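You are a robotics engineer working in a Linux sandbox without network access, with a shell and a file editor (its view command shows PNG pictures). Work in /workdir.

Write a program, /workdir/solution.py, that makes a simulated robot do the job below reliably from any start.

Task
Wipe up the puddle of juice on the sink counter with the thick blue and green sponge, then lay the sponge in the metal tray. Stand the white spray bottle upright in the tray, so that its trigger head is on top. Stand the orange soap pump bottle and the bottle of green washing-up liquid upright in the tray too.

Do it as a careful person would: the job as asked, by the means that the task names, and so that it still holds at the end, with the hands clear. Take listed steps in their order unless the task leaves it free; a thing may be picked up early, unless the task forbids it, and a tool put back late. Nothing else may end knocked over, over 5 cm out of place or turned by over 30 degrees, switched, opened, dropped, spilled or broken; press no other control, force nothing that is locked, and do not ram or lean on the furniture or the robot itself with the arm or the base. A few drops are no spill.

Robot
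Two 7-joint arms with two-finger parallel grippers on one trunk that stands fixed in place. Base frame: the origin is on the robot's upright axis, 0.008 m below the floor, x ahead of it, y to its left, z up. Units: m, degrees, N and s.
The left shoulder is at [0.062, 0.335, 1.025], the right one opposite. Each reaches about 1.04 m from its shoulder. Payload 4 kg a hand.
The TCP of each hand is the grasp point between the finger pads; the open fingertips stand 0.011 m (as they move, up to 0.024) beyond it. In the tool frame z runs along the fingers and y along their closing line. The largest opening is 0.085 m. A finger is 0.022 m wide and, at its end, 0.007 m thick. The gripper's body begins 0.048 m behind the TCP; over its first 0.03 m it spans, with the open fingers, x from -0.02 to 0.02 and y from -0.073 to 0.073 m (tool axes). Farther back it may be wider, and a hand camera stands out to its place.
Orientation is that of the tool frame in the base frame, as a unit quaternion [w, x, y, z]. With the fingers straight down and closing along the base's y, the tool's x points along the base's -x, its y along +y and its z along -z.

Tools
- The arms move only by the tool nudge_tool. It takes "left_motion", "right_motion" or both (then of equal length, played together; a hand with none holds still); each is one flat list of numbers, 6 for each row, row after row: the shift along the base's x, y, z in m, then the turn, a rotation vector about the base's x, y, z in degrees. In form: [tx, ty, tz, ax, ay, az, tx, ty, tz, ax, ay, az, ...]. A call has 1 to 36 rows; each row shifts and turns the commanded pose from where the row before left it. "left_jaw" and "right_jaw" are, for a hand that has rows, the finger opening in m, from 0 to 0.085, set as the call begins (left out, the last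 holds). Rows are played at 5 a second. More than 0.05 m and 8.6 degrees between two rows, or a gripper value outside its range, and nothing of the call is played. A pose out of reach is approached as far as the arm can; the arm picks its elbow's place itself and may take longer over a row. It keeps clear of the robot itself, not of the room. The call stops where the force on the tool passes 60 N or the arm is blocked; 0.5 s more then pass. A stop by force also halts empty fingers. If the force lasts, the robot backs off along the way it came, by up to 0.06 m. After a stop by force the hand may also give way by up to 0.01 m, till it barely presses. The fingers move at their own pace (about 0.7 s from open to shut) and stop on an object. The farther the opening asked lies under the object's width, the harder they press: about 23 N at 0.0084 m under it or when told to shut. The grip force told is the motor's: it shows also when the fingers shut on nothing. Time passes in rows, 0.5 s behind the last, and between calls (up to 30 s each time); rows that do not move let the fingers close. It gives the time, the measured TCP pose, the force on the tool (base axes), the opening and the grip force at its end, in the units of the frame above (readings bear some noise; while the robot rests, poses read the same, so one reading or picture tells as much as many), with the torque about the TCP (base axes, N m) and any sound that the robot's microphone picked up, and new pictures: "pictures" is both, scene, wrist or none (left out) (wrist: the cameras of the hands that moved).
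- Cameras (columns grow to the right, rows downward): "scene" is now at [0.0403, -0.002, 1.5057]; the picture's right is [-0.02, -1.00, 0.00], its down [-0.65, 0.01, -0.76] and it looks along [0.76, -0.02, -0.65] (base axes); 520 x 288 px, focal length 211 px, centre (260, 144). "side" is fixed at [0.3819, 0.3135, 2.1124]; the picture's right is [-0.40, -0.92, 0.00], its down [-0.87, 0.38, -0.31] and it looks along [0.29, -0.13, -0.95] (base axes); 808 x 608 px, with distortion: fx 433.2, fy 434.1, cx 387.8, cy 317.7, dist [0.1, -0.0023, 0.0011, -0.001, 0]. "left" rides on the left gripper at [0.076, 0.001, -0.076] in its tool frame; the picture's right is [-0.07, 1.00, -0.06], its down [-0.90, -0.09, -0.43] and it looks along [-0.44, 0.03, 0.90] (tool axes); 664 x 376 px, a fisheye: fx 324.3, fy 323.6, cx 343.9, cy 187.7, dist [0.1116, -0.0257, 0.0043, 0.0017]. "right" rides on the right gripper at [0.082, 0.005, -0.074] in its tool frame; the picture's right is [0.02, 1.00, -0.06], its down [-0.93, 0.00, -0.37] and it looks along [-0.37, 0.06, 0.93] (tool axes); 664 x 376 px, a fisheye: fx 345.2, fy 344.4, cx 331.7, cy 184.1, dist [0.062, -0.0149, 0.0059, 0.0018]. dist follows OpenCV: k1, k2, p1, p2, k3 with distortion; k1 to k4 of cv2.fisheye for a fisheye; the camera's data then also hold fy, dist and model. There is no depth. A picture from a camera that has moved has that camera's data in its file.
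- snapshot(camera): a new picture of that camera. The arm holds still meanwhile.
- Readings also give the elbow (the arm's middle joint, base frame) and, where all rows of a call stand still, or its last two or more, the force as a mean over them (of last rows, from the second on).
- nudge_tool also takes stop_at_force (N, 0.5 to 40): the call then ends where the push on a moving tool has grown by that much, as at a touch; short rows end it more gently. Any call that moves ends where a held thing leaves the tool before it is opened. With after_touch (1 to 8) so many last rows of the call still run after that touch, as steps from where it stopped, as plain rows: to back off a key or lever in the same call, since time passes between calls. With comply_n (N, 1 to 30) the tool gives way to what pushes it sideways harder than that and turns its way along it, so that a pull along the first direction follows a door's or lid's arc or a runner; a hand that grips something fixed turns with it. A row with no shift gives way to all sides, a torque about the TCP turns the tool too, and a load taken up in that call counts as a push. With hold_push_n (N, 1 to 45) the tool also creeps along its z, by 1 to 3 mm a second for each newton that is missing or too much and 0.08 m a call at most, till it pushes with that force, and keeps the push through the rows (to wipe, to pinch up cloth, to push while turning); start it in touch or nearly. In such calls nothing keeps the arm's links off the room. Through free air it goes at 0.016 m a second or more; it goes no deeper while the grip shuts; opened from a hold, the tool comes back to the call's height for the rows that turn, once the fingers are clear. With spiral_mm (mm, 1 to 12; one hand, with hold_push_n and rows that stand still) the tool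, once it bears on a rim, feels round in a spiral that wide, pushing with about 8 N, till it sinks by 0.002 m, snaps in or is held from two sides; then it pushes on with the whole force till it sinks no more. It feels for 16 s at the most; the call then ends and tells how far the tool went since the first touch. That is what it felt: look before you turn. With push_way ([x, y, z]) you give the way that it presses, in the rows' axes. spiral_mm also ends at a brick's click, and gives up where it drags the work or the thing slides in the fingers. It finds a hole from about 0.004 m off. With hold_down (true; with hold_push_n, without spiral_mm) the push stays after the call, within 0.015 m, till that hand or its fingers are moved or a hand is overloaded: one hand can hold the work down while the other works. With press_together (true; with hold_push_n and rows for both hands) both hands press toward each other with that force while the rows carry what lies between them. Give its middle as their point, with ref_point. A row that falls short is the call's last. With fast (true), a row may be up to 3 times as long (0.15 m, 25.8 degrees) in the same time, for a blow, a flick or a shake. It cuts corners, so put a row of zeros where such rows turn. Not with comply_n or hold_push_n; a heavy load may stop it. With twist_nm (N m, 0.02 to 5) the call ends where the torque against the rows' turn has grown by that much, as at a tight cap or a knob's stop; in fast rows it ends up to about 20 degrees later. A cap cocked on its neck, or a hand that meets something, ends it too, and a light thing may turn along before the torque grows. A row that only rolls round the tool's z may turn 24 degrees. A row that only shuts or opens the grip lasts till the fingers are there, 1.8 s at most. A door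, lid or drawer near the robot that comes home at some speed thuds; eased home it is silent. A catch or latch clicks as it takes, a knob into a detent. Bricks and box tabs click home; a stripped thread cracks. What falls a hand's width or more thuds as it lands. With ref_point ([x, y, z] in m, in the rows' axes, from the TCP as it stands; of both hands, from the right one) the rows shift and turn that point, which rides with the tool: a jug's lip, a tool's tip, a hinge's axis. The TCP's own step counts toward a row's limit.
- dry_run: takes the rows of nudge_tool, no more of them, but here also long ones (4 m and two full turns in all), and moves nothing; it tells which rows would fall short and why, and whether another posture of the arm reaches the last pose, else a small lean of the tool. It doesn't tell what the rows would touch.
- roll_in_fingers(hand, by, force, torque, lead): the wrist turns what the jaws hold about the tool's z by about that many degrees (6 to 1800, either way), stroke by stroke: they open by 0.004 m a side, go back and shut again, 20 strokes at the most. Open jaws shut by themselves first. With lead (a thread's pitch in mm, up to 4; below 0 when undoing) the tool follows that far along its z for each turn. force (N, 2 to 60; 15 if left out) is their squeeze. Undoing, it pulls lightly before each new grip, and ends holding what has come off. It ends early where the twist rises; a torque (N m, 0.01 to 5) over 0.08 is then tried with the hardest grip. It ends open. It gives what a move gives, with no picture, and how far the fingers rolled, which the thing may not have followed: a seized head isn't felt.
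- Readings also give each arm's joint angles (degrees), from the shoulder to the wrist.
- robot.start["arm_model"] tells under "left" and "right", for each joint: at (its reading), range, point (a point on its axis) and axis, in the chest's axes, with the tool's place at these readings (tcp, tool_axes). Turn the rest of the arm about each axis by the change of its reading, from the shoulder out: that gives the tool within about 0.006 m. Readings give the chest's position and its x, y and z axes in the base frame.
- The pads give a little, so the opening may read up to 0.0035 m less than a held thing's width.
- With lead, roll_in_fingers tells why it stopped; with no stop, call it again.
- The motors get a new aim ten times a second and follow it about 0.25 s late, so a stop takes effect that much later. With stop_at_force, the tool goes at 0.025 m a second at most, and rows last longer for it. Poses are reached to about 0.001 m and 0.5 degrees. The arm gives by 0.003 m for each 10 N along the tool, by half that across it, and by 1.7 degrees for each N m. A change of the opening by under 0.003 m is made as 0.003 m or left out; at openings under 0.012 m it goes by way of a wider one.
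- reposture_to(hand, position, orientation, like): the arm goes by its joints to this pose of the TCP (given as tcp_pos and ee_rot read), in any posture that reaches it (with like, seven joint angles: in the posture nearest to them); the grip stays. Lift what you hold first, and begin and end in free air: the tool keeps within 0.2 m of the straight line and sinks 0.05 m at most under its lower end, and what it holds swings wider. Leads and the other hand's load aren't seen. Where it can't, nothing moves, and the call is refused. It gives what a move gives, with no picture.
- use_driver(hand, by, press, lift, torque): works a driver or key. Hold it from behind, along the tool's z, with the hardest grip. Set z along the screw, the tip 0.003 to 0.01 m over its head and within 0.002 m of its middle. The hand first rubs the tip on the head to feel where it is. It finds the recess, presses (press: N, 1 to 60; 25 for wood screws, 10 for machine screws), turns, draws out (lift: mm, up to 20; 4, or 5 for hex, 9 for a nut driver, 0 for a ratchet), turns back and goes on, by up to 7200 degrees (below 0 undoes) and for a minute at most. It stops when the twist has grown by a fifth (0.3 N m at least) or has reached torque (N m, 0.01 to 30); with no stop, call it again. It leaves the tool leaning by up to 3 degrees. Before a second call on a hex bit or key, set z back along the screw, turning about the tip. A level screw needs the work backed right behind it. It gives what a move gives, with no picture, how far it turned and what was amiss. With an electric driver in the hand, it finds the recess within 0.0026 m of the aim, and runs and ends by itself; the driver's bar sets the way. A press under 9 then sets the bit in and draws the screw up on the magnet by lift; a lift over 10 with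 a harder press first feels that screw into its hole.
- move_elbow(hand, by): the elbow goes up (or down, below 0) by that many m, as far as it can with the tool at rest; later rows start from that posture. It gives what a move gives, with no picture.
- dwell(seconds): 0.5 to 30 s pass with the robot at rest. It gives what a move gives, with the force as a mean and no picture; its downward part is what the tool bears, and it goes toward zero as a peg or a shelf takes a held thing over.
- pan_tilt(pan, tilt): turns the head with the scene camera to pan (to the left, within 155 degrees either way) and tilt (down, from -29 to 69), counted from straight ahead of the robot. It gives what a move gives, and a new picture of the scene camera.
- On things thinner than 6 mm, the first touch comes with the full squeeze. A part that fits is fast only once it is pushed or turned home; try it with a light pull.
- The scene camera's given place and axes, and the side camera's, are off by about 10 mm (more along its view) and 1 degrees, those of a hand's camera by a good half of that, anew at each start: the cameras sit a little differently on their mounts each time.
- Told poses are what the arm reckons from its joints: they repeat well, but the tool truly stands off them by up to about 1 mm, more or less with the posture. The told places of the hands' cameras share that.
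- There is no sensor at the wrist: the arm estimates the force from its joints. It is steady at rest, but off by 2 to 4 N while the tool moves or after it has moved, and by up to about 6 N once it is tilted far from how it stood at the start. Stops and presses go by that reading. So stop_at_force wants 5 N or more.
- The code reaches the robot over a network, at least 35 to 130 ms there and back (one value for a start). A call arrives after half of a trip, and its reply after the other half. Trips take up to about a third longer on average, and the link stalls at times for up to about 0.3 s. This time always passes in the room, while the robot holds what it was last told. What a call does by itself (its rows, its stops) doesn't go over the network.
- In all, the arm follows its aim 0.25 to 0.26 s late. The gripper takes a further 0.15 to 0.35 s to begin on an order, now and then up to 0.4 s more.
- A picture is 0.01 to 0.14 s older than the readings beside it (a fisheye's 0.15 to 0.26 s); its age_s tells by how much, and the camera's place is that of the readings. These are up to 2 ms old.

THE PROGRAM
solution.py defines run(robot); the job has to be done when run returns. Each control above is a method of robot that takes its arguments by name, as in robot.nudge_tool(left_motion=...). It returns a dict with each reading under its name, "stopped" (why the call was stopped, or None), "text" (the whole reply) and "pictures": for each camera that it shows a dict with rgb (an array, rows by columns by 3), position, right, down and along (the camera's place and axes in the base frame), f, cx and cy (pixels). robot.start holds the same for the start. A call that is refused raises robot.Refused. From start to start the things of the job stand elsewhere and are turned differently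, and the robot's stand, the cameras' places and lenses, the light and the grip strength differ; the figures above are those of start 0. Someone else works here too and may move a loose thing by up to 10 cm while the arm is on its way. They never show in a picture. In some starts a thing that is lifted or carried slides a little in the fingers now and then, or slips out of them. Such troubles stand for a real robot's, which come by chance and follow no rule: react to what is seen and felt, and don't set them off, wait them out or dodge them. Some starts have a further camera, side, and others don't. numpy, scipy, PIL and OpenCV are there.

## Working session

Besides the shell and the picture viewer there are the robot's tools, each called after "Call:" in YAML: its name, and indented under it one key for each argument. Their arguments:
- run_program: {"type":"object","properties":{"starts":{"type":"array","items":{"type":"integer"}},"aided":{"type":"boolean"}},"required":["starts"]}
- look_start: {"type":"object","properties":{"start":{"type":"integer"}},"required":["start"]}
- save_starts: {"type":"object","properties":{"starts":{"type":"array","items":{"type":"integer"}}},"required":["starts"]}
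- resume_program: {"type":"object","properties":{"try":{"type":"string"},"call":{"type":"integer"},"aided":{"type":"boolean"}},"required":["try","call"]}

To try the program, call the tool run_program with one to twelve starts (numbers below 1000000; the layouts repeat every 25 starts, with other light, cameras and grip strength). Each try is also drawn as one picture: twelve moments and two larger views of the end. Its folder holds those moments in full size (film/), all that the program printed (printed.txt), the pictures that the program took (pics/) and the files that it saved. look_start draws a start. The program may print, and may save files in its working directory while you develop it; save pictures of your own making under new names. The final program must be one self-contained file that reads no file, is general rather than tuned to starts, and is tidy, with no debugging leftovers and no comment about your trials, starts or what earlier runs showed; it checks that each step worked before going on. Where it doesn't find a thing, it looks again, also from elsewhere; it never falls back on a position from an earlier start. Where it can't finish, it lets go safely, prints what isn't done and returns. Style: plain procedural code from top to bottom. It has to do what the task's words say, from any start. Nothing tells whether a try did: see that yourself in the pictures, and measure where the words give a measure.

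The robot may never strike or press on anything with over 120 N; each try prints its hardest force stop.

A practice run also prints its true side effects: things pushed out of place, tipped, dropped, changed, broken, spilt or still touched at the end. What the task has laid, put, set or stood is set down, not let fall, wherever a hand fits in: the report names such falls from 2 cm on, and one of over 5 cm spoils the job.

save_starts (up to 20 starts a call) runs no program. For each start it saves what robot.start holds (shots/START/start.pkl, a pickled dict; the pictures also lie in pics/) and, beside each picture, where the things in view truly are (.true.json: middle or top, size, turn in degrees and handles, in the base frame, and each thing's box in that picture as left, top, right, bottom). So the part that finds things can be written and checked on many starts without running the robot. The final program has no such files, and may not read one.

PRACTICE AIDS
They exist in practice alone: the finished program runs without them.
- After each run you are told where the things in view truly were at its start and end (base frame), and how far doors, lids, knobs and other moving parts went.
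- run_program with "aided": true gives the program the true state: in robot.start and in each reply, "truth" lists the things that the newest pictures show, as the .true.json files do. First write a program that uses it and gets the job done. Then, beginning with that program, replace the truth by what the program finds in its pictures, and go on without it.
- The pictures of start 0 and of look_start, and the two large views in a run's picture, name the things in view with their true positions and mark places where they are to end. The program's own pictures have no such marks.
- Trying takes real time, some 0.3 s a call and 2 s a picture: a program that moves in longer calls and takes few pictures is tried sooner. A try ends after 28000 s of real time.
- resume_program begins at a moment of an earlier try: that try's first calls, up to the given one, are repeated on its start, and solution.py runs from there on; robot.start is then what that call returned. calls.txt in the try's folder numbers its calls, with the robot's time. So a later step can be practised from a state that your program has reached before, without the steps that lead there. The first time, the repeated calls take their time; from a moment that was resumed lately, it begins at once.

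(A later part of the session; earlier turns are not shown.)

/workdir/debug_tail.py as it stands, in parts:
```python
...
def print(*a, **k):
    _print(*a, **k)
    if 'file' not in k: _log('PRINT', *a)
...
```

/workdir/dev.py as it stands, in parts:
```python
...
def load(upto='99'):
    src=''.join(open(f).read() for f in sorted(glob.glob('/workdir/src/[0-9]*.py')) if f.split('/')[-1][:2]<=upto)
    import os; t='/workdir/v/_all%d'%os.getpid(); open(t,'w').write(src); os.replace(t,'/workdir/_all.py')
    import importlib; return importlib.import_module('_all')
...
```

View /workdir/v/mba_0.png

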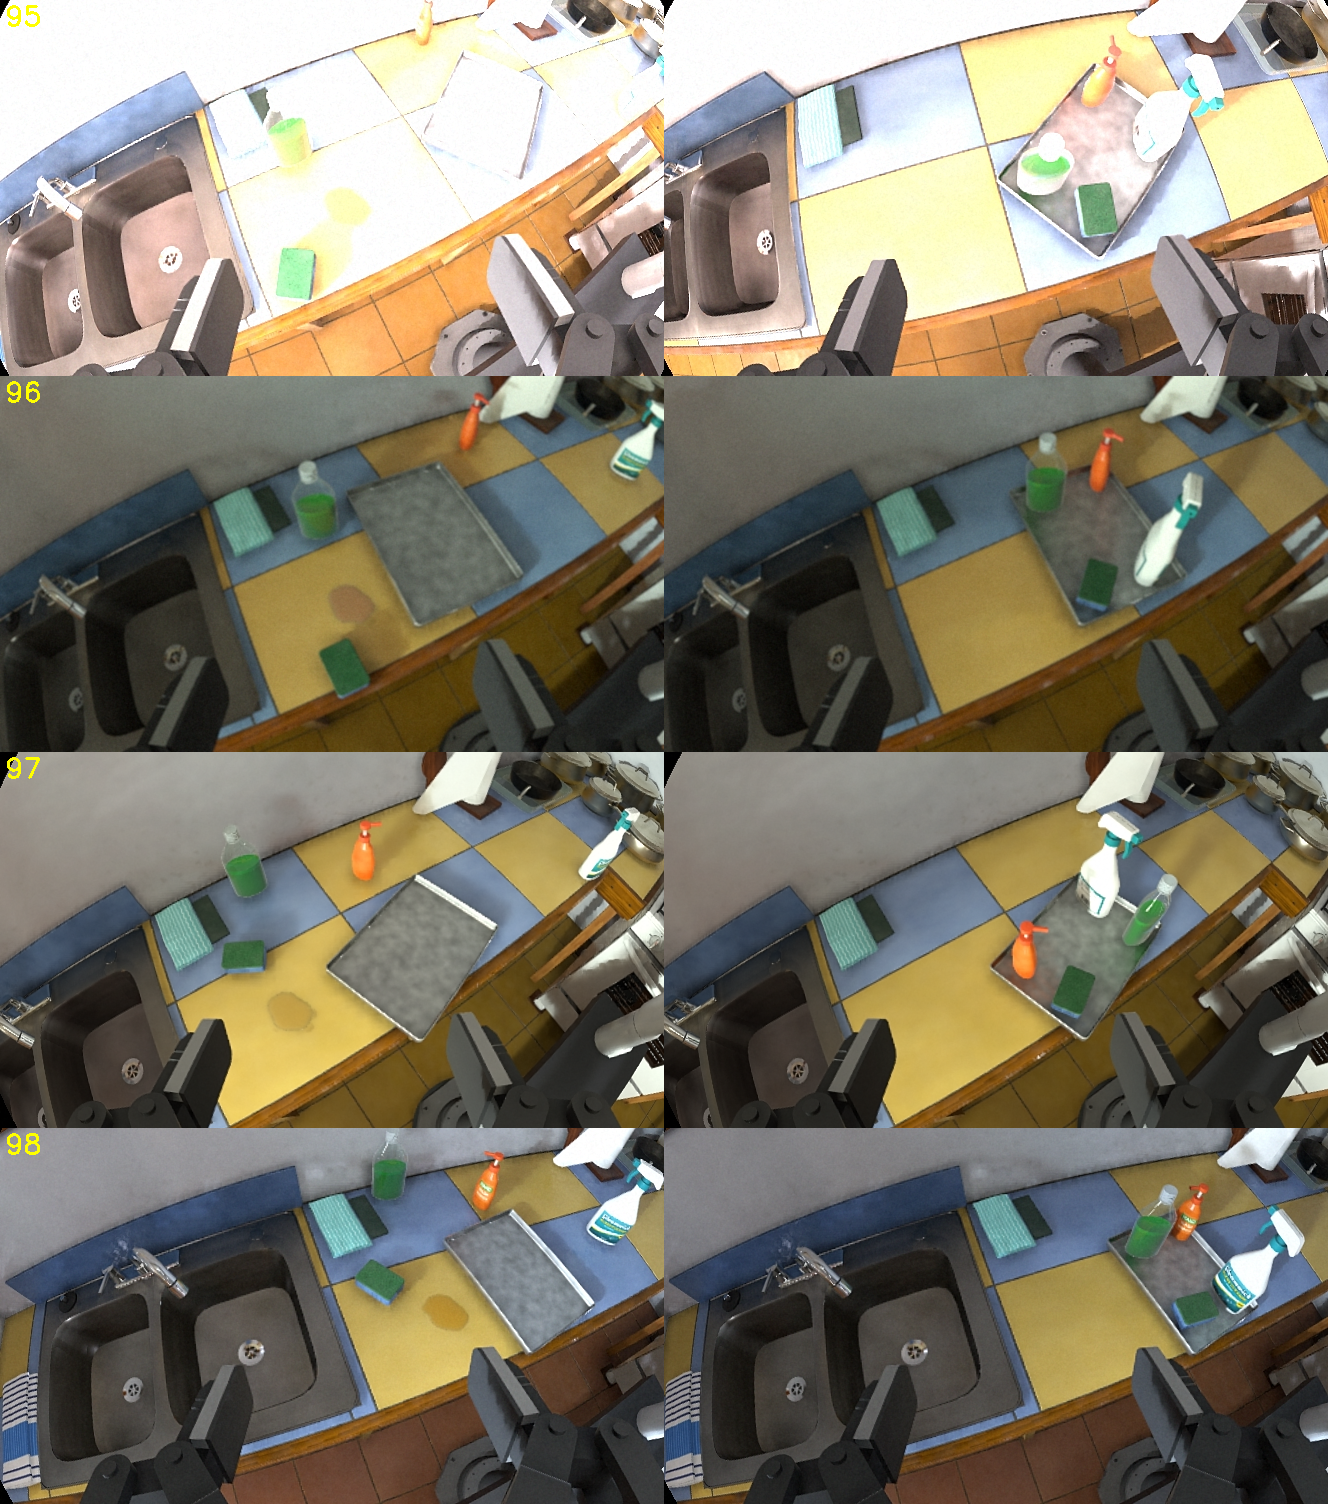

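View /workdir/v/mba_1.png

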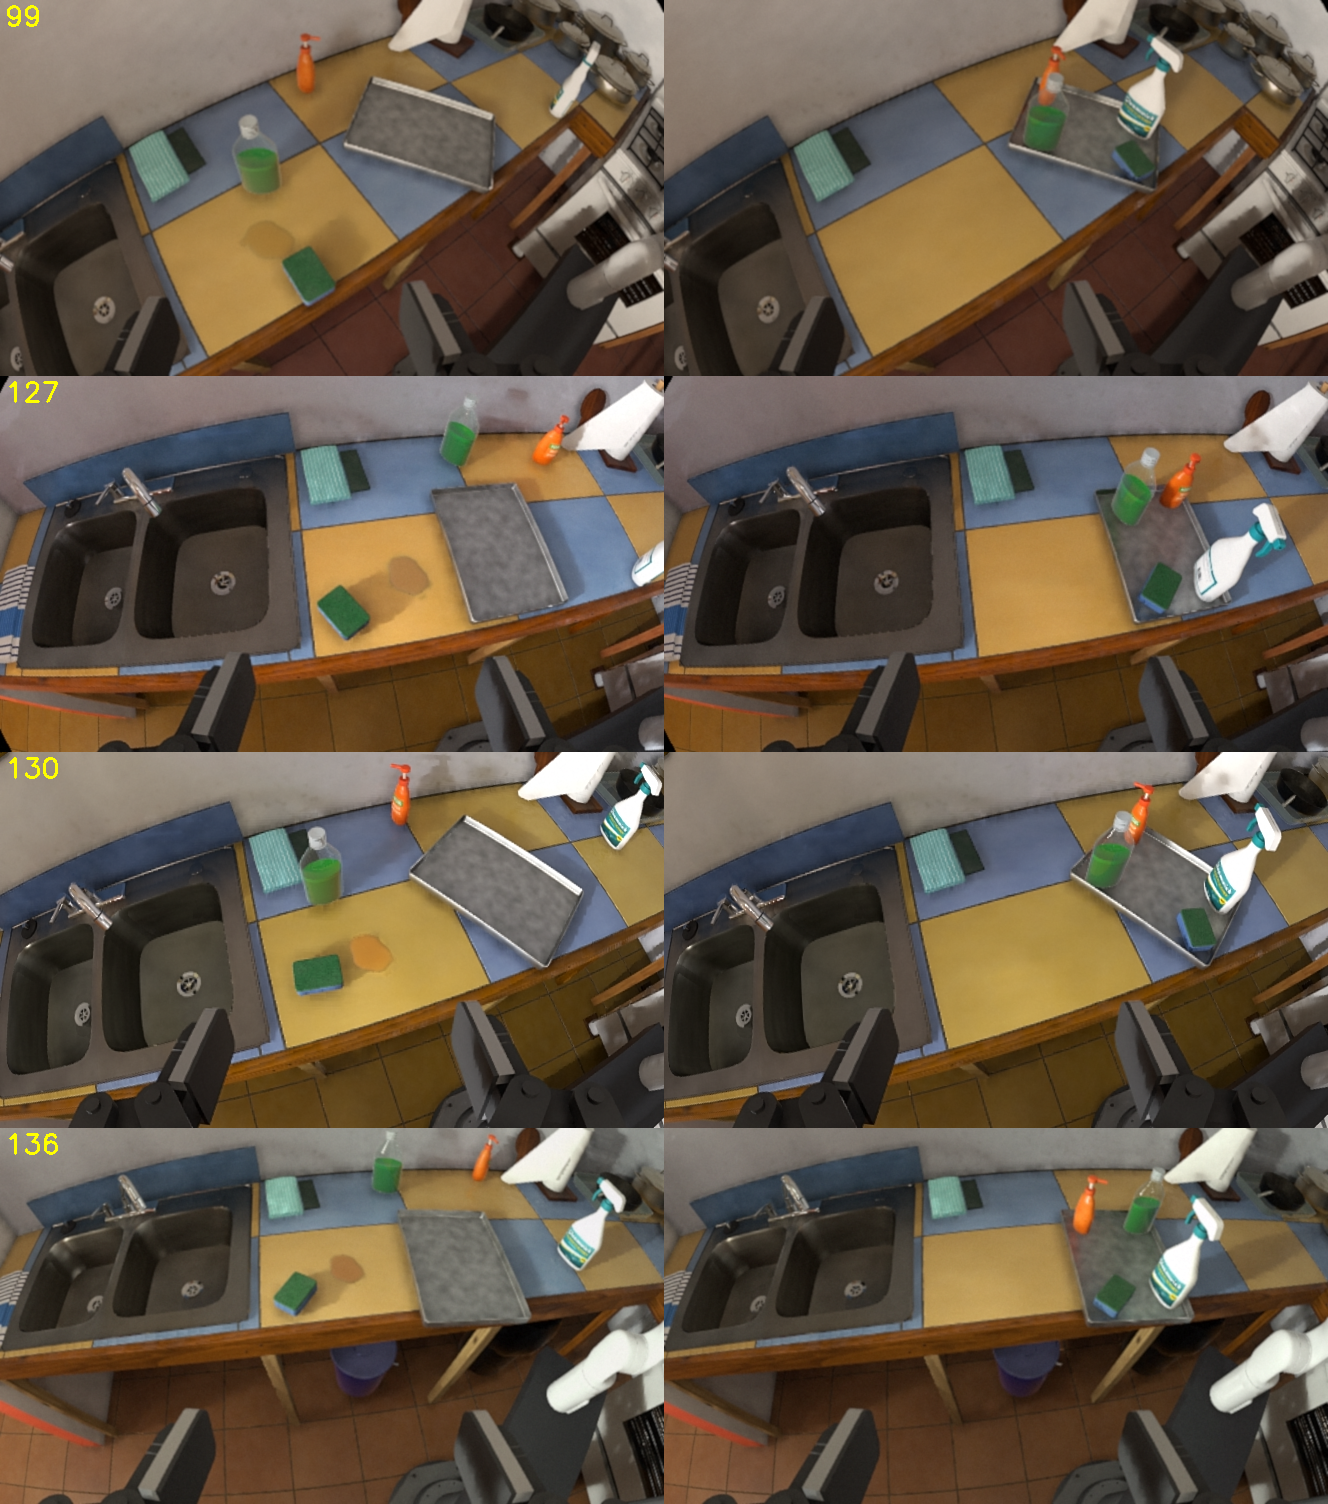

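View /workdir/v/mba_2.png

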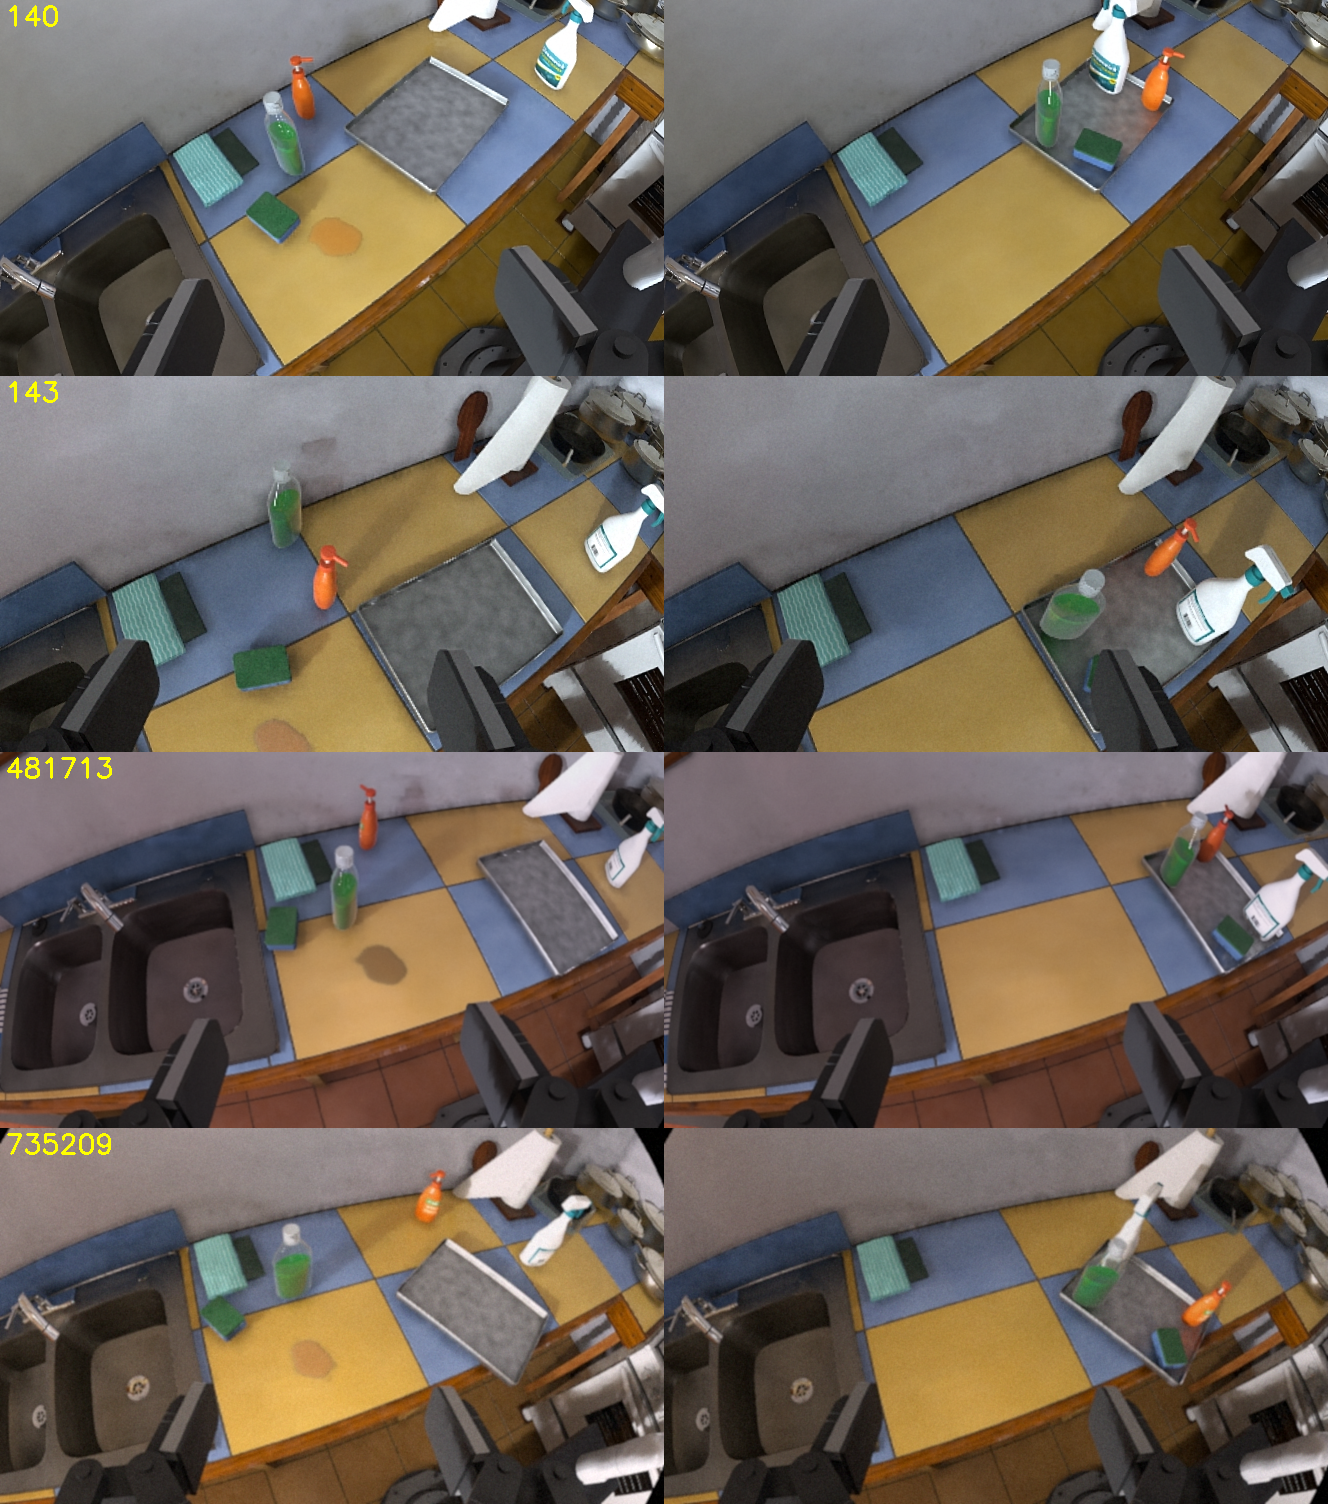

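```bash
cd /workdir && python3 - <<'E'
import json,glob
for s in (11,5):
    f=sorted(glob.glob(f'shots/{s}/pics/*scene*.true.json'))[0]
    d=json.load(open(f)); d=d if isinstance(d,list) else d.get('things',d)
    print(s,[ (t['name'],t.get('size')) for t in d if 'tray' in t['name']])
E
awk '$4!="snapshot"' runs/073_start136/calls.txt | awk '{printf "%s:%s:%s ", $1,$2,substr($4,1,3)}'; echo; cat pm.py | head -20; ls runs/073_start136/pics/*right.png | xargs -n1 basename | tr '\n' ' '
```

```text
11 [('baking tray', [0.383, 0.277, 0.027])]
5 [('baking tray', [0.382, 0.276, 0.027])]
1:2.4:nud 2:4.1:nud 3:16.4:rep 4:26.0:rep 5:27.1:pan 8:31.3:rep 9:35.2:rep 12:39.4:rep 13:43.4:rep 14:54.1:rep 15:57.8:nud 19:59.9:nud 23:61.5:nud 24:63.1:nud 25:64.8:nud 26:66.4:nud 30:69.3:nud 34:71.5:nud 38:72.8:nud 39:76.2:nud 40:82.7:nud 41:85.1:nud 45:86.4:nud 46:89.5:nud 50:91.1:nud 51:92.5:nud 52:95.8:nud 53:99.3:rep 57:103.4:rep 58:106.5:nud 62:108.4:nud 66:110.0:nud 67:111.6:nud 68:113.2:nud 69:114.5:nud 70:115.8:nud 71:122.4:nud 72:124.2:nud 76:127.9:nud 80:130.5:nud 84:134.2:nud 88:135.5:nud 89:138.6:nud 93:140.1:nud 94:141.5:nud 95:144.9:nud 96:148.5:rep 100:158.8:rep 101:161.6:nud 105:163.5:nud 109:165.2:nud 110:166.9:nud 111:168.7:nud 112:170.3:nud 116:173.3:nud 120:176.2:nud 124:177.8:mov 125:179.0:nud 129:181.9:nud 133:184.4:mov 134:185.6:nud 135:188.6:nud 139:190.4:nud 140:191.5:nud 141:192.9:nud 142:194.2:nud 146:196.2:nud 147:198.8:nud 148:203.5:rep 152:219.8:rep 153:224.5:nud 157:226.4:nud 161:228.1:nud 162:229.8:nud 163:231.4:nud 164:233.1:nud 168:236.2:nud 172:239.3:nud 176:241.5:nud 180:245.3:nud 184:246.7:nud 185:249.9:nud 189:251.5:nud 190:252.6:nud 191:254.2:nud 192:255.6:nud 196:257.6:nud 197:261.3:nud 198:264.8:rep 202:268.9:rep 203:271.7:nud 207:273.6:nud 211:275.3:nud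 212:276.9:nud 213:278.4:nud 214:280.0:nud 218:282.9:nud 222:285.3:nud 226:289.0:nud 230:291.4:nud 231:294.5:nud 235:296.0:nud 236:297.2:nud 237:298.7:nud 238:300.1:nud 242:301.9:nud 243:304.9:nud 244:309.9:rep 
import cv2,glob,sys,numpy as np
run,lo,hi=sys.argv[1],int(sys.argv[2]),int(sys.argv[3]);cams=sys.argv[4:] or ["left","right"]
ims=[]
for f in sorted(glob.glob(f"runs/{run}/pics/*.png")):
    n,c=f.split('/')[-1][:-4].split('_')
    if lo<=int(n)<=hi and c in cams:
        im=cv2.resize(cv2.imread(f),(664,376));cv2.putText(im,n+c,(5,25),0,0.8,(0,255,255),2);ims.append(im)
if len(ims)%2: ims.append(ims[0]*0)
cv2.imwrite("v/pm.png",np.vstack([np.hstack(ims[i:i+2]) for i in range(0,len(ims),2)]))
000_right.png 009_right.png 014_right.png 023_right.png 027_right.png 035_right.png 039_right.png 043_right.png 051_right.png 056_right.png 064_right.png 070_right.png 074_right.png 086_right.png 090_right.png 094_right.png 098_right.png 103_right.png 111_right.png 117_right.png 121_right.png 128_right.png 132_right.png 136_right.png 141_right.png 145_right.png 151_right.png 158_right.png 164_right.png 170_right.png 174_right.png 181_right.png 185_right.png 189_right.png 193_right.png 197_right.png 202_right.png 209_right.png 215_right.png 220_right.png 224_right.png 231_right.png 235_right.png 239_right.png 243_right.png 248_right.png 255_right.png 261_right.png 
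```

View /workdir/runs/073_start136/film.png

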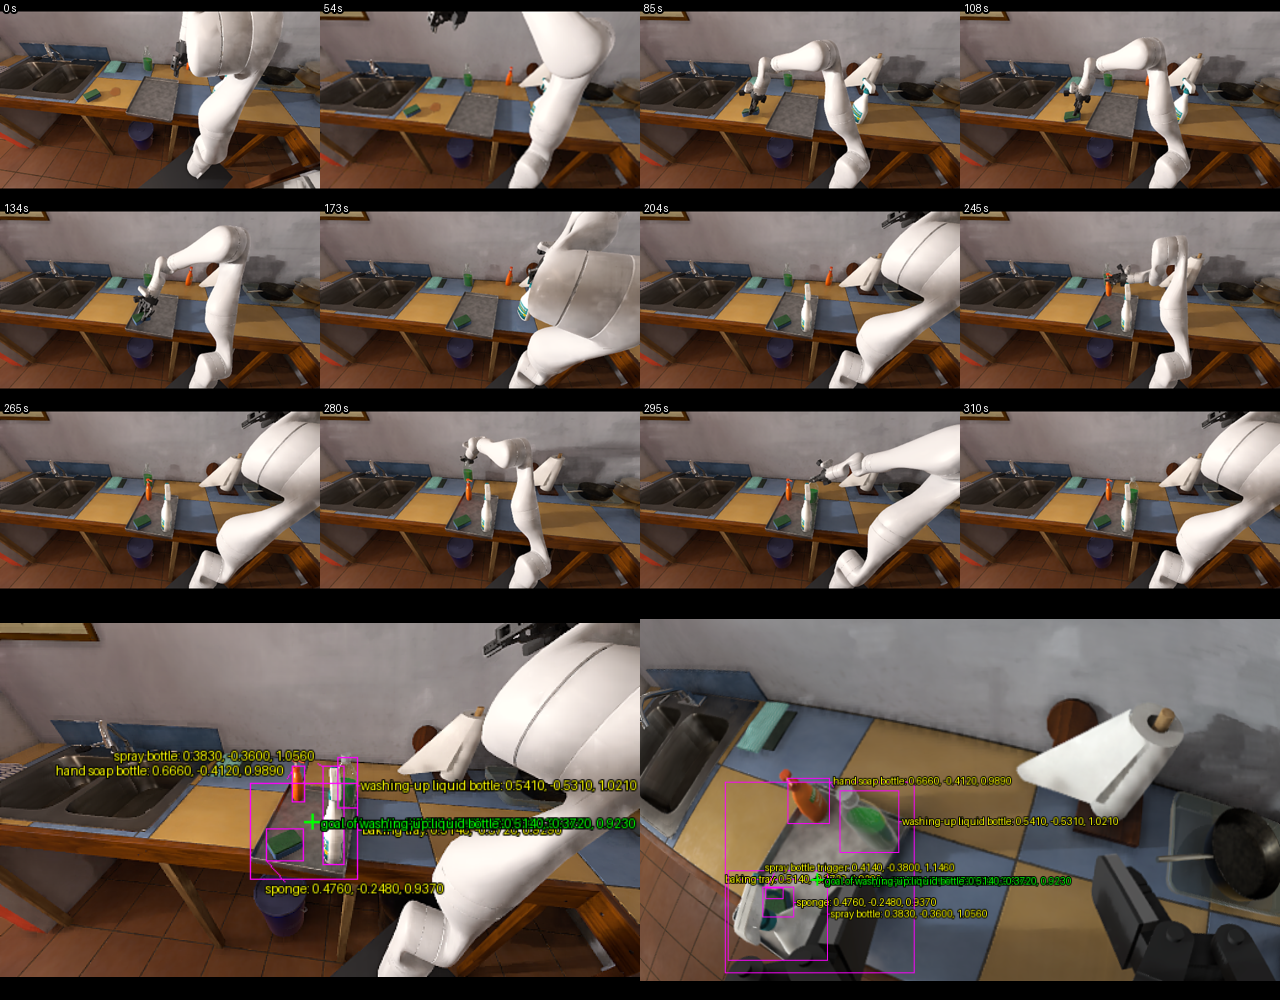

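View /workdir/runs/073_start143/film.png

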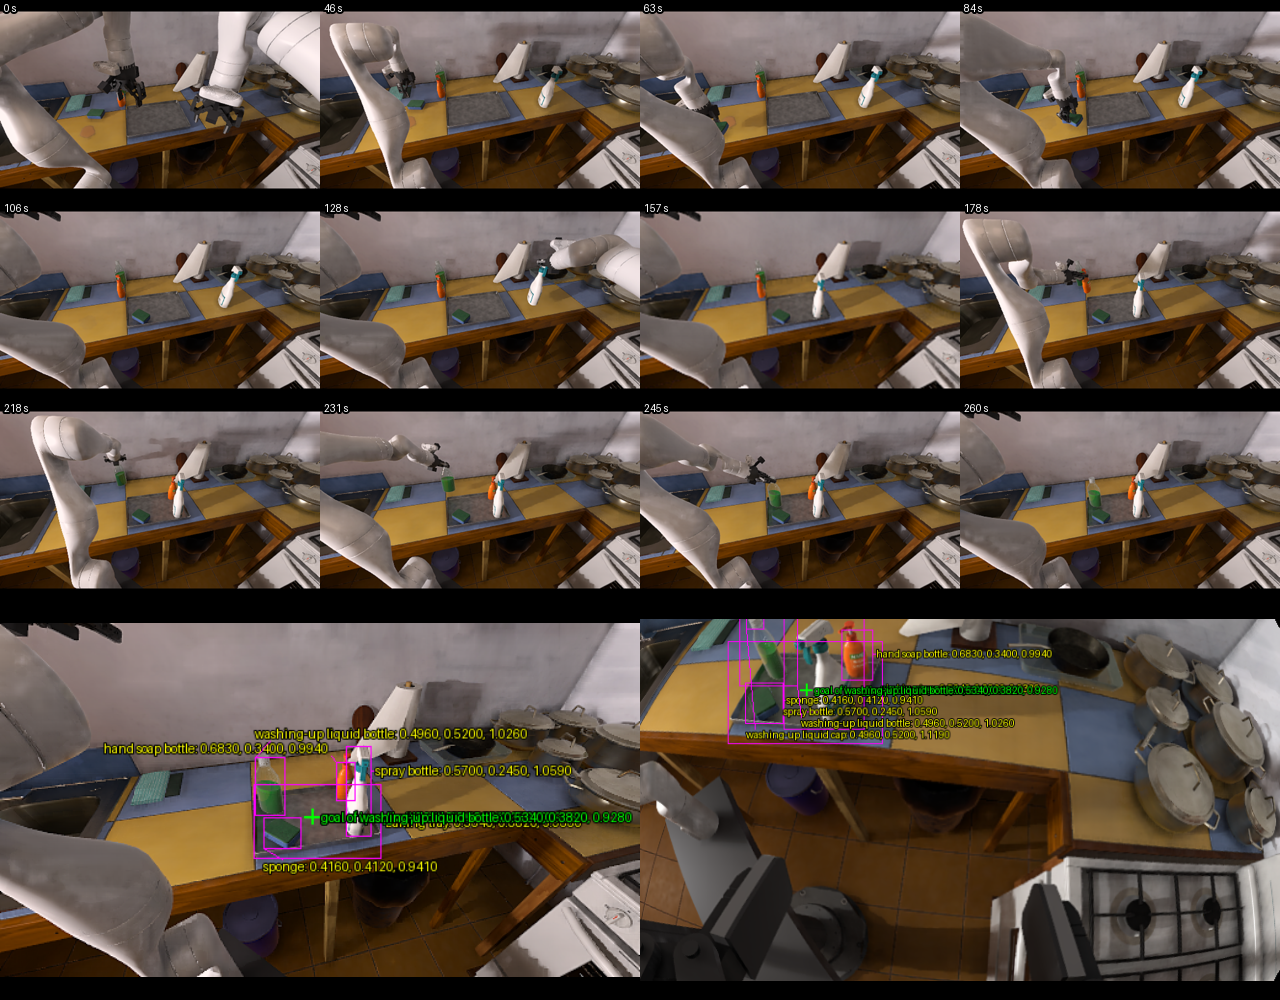

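```bash
cd /workdir && cat > solution.py <<'E'
def run(robot):
    print({k: v for k, v in robot.start.items() if k not in ('pictures', 'arm_model', 'truth', 'text') and not k.startswith(('left', 'chest'))})
E
```

```text
(no output)
```

Call:
resume_program:
  try: "073_start136"
  call: 226

```text
start 136: the program ran to its end; ended at 289 s after 0 calls; force stops 0; side effects: dish soap is still touched; dish soap/cap is still touched; picture: runs/074_start136/film.png
truly, at the start (base frame, m): sponge middle [0.763, -0.019, 0.932]; baking tray middle [0.514, -0.372, 0.929], turned -47.0 degrees; spray bottle middle [0.246, -0.663, 1.05], turned 154.0 degrees; hand soap bottle middle [0.641, -0.816, 0.984], turned -95.0 degrees; washing-up liquid bottle middle [0.845, -0.512, 1.017], turned -153.0 degrees; spray bottle trigger middle [0.279, -0.679, 1.141], turned to -0.0 degrees (shut 0.0, open 20.0)
truly, at the end (base frame, m): sponge middle [0.476, -0.248, 0.937]; baking tray middle [0.514, -0.372, 0.929], turned -47.0 degrees; spray bottle middle [0.383, -0.36, 1.056], turned 146.0 degrees; hand soap bottle middle [0.666, -0.412, 0.989], turned -32.0 degrees; washing-up liquid bottle middle [0.541, -0.531, 1.063], turned -144.0 degrees; washing-up liquid cap middle [0.542, -0.531, 1.156], turned -144.0 degrees; hand soap pump middle [0.661, -0.415, 1.085], slid to -0.0 (shut 0.0, open 0.012); spray bottle trigger middle [0.414, -0.38, 1.146], turned to -0.0 degrees (shut 0.0, open 20.0); hanging paper towel middle [0.473, -0.935, 1.051], turned to -0.0 degrees (shut 0.0, open 50.0)
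truly, parts that move: spray bottle trigger turns from 0 (shut) to 20 (open) degrees: -0 at the start, -0 to -0 on the way, -0 at the end; hanging paper towel turns from 0 (shut) to 50 (open) degrees: -0 at the start, -0 to -0 on the way, -0 at the end; hand soap pump slides from 0 (shut) to 12 (open) mm: -0 at the start, -0 to -0 on the way, -0 at the end
{'stopped': None, 'clock': 289.0, 'right_tcp_pos': [0.538, -0.5312, 1.1531], 'right_ee_rot': [0.013, 0.887, -0.035, 0.46], 'right_force': [-0.1, 2.6, -8.2], 'right_moment': [-0.43, -0.19, -0.28], 'right_width': 0.0312, 'right_grip_force': 24.8, 'right_joint angles': [-104.0, 3.0, -66.1, 110.2, -54.2, 31.9, 72.5], 'right_elbow': [0.0468, -0.343, 1.445], "right joints allow a turn about the tool's z of": [250.0, -210.0], 'head pan, tilt': [-35.5, 39.9]}
```

```bash
cd /workdir && cp solution_final_v7.py solution.py && cmp solution.py runs/073_start136/solution.py && echo restored
```

```text
restored
```

View /workdir/runs/073_start99/film.png

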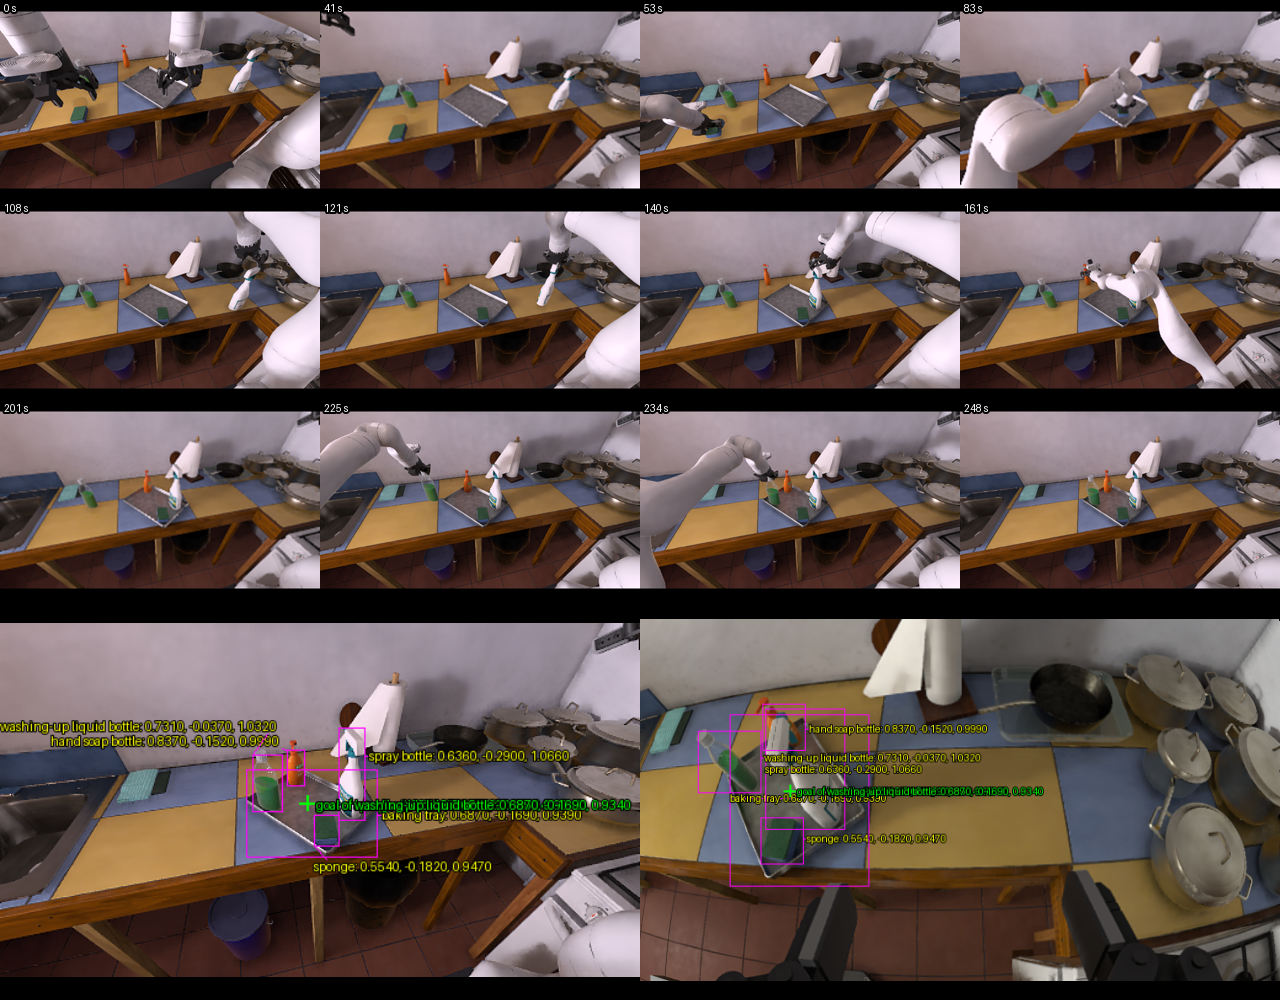

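```bash
cd /workdir && for d in runs/073_*; do cmp solution.py $d/solution.py || echo DIFF $d; done; python3 -c "import solution; print(solution.run)"; wc -l solution.py; grep -n "^import\|^from\|print(" solution.py; tail -5 solution.py
```

```text
<function run at 0x7fc1e2d594e0>
1635 solution.py
7:from types import SimpleNamespace
9:import cv2
10:import numpy as np
11:from scipy import ndimage
12:from scipy.spatial import cKDTree
13:from scipy.spatial.transform import Rotation
1616:            print("Trouble:", trouble)
1635:    print("Not done: " + "; ".join(undone) + "." if undone else "Done.")
    undone = [] if world.puddle and world.puddle.gone else ["the puddle isn't wiped up"]
    for name in (SPONGE,) + BOTTLES:
        if not in_tray(world, name):
            undone.append("the " + name + " isn't in the tray as asked")
    print("Not done: " + "; ".join(undone) + "." if undone else "Done.")
```

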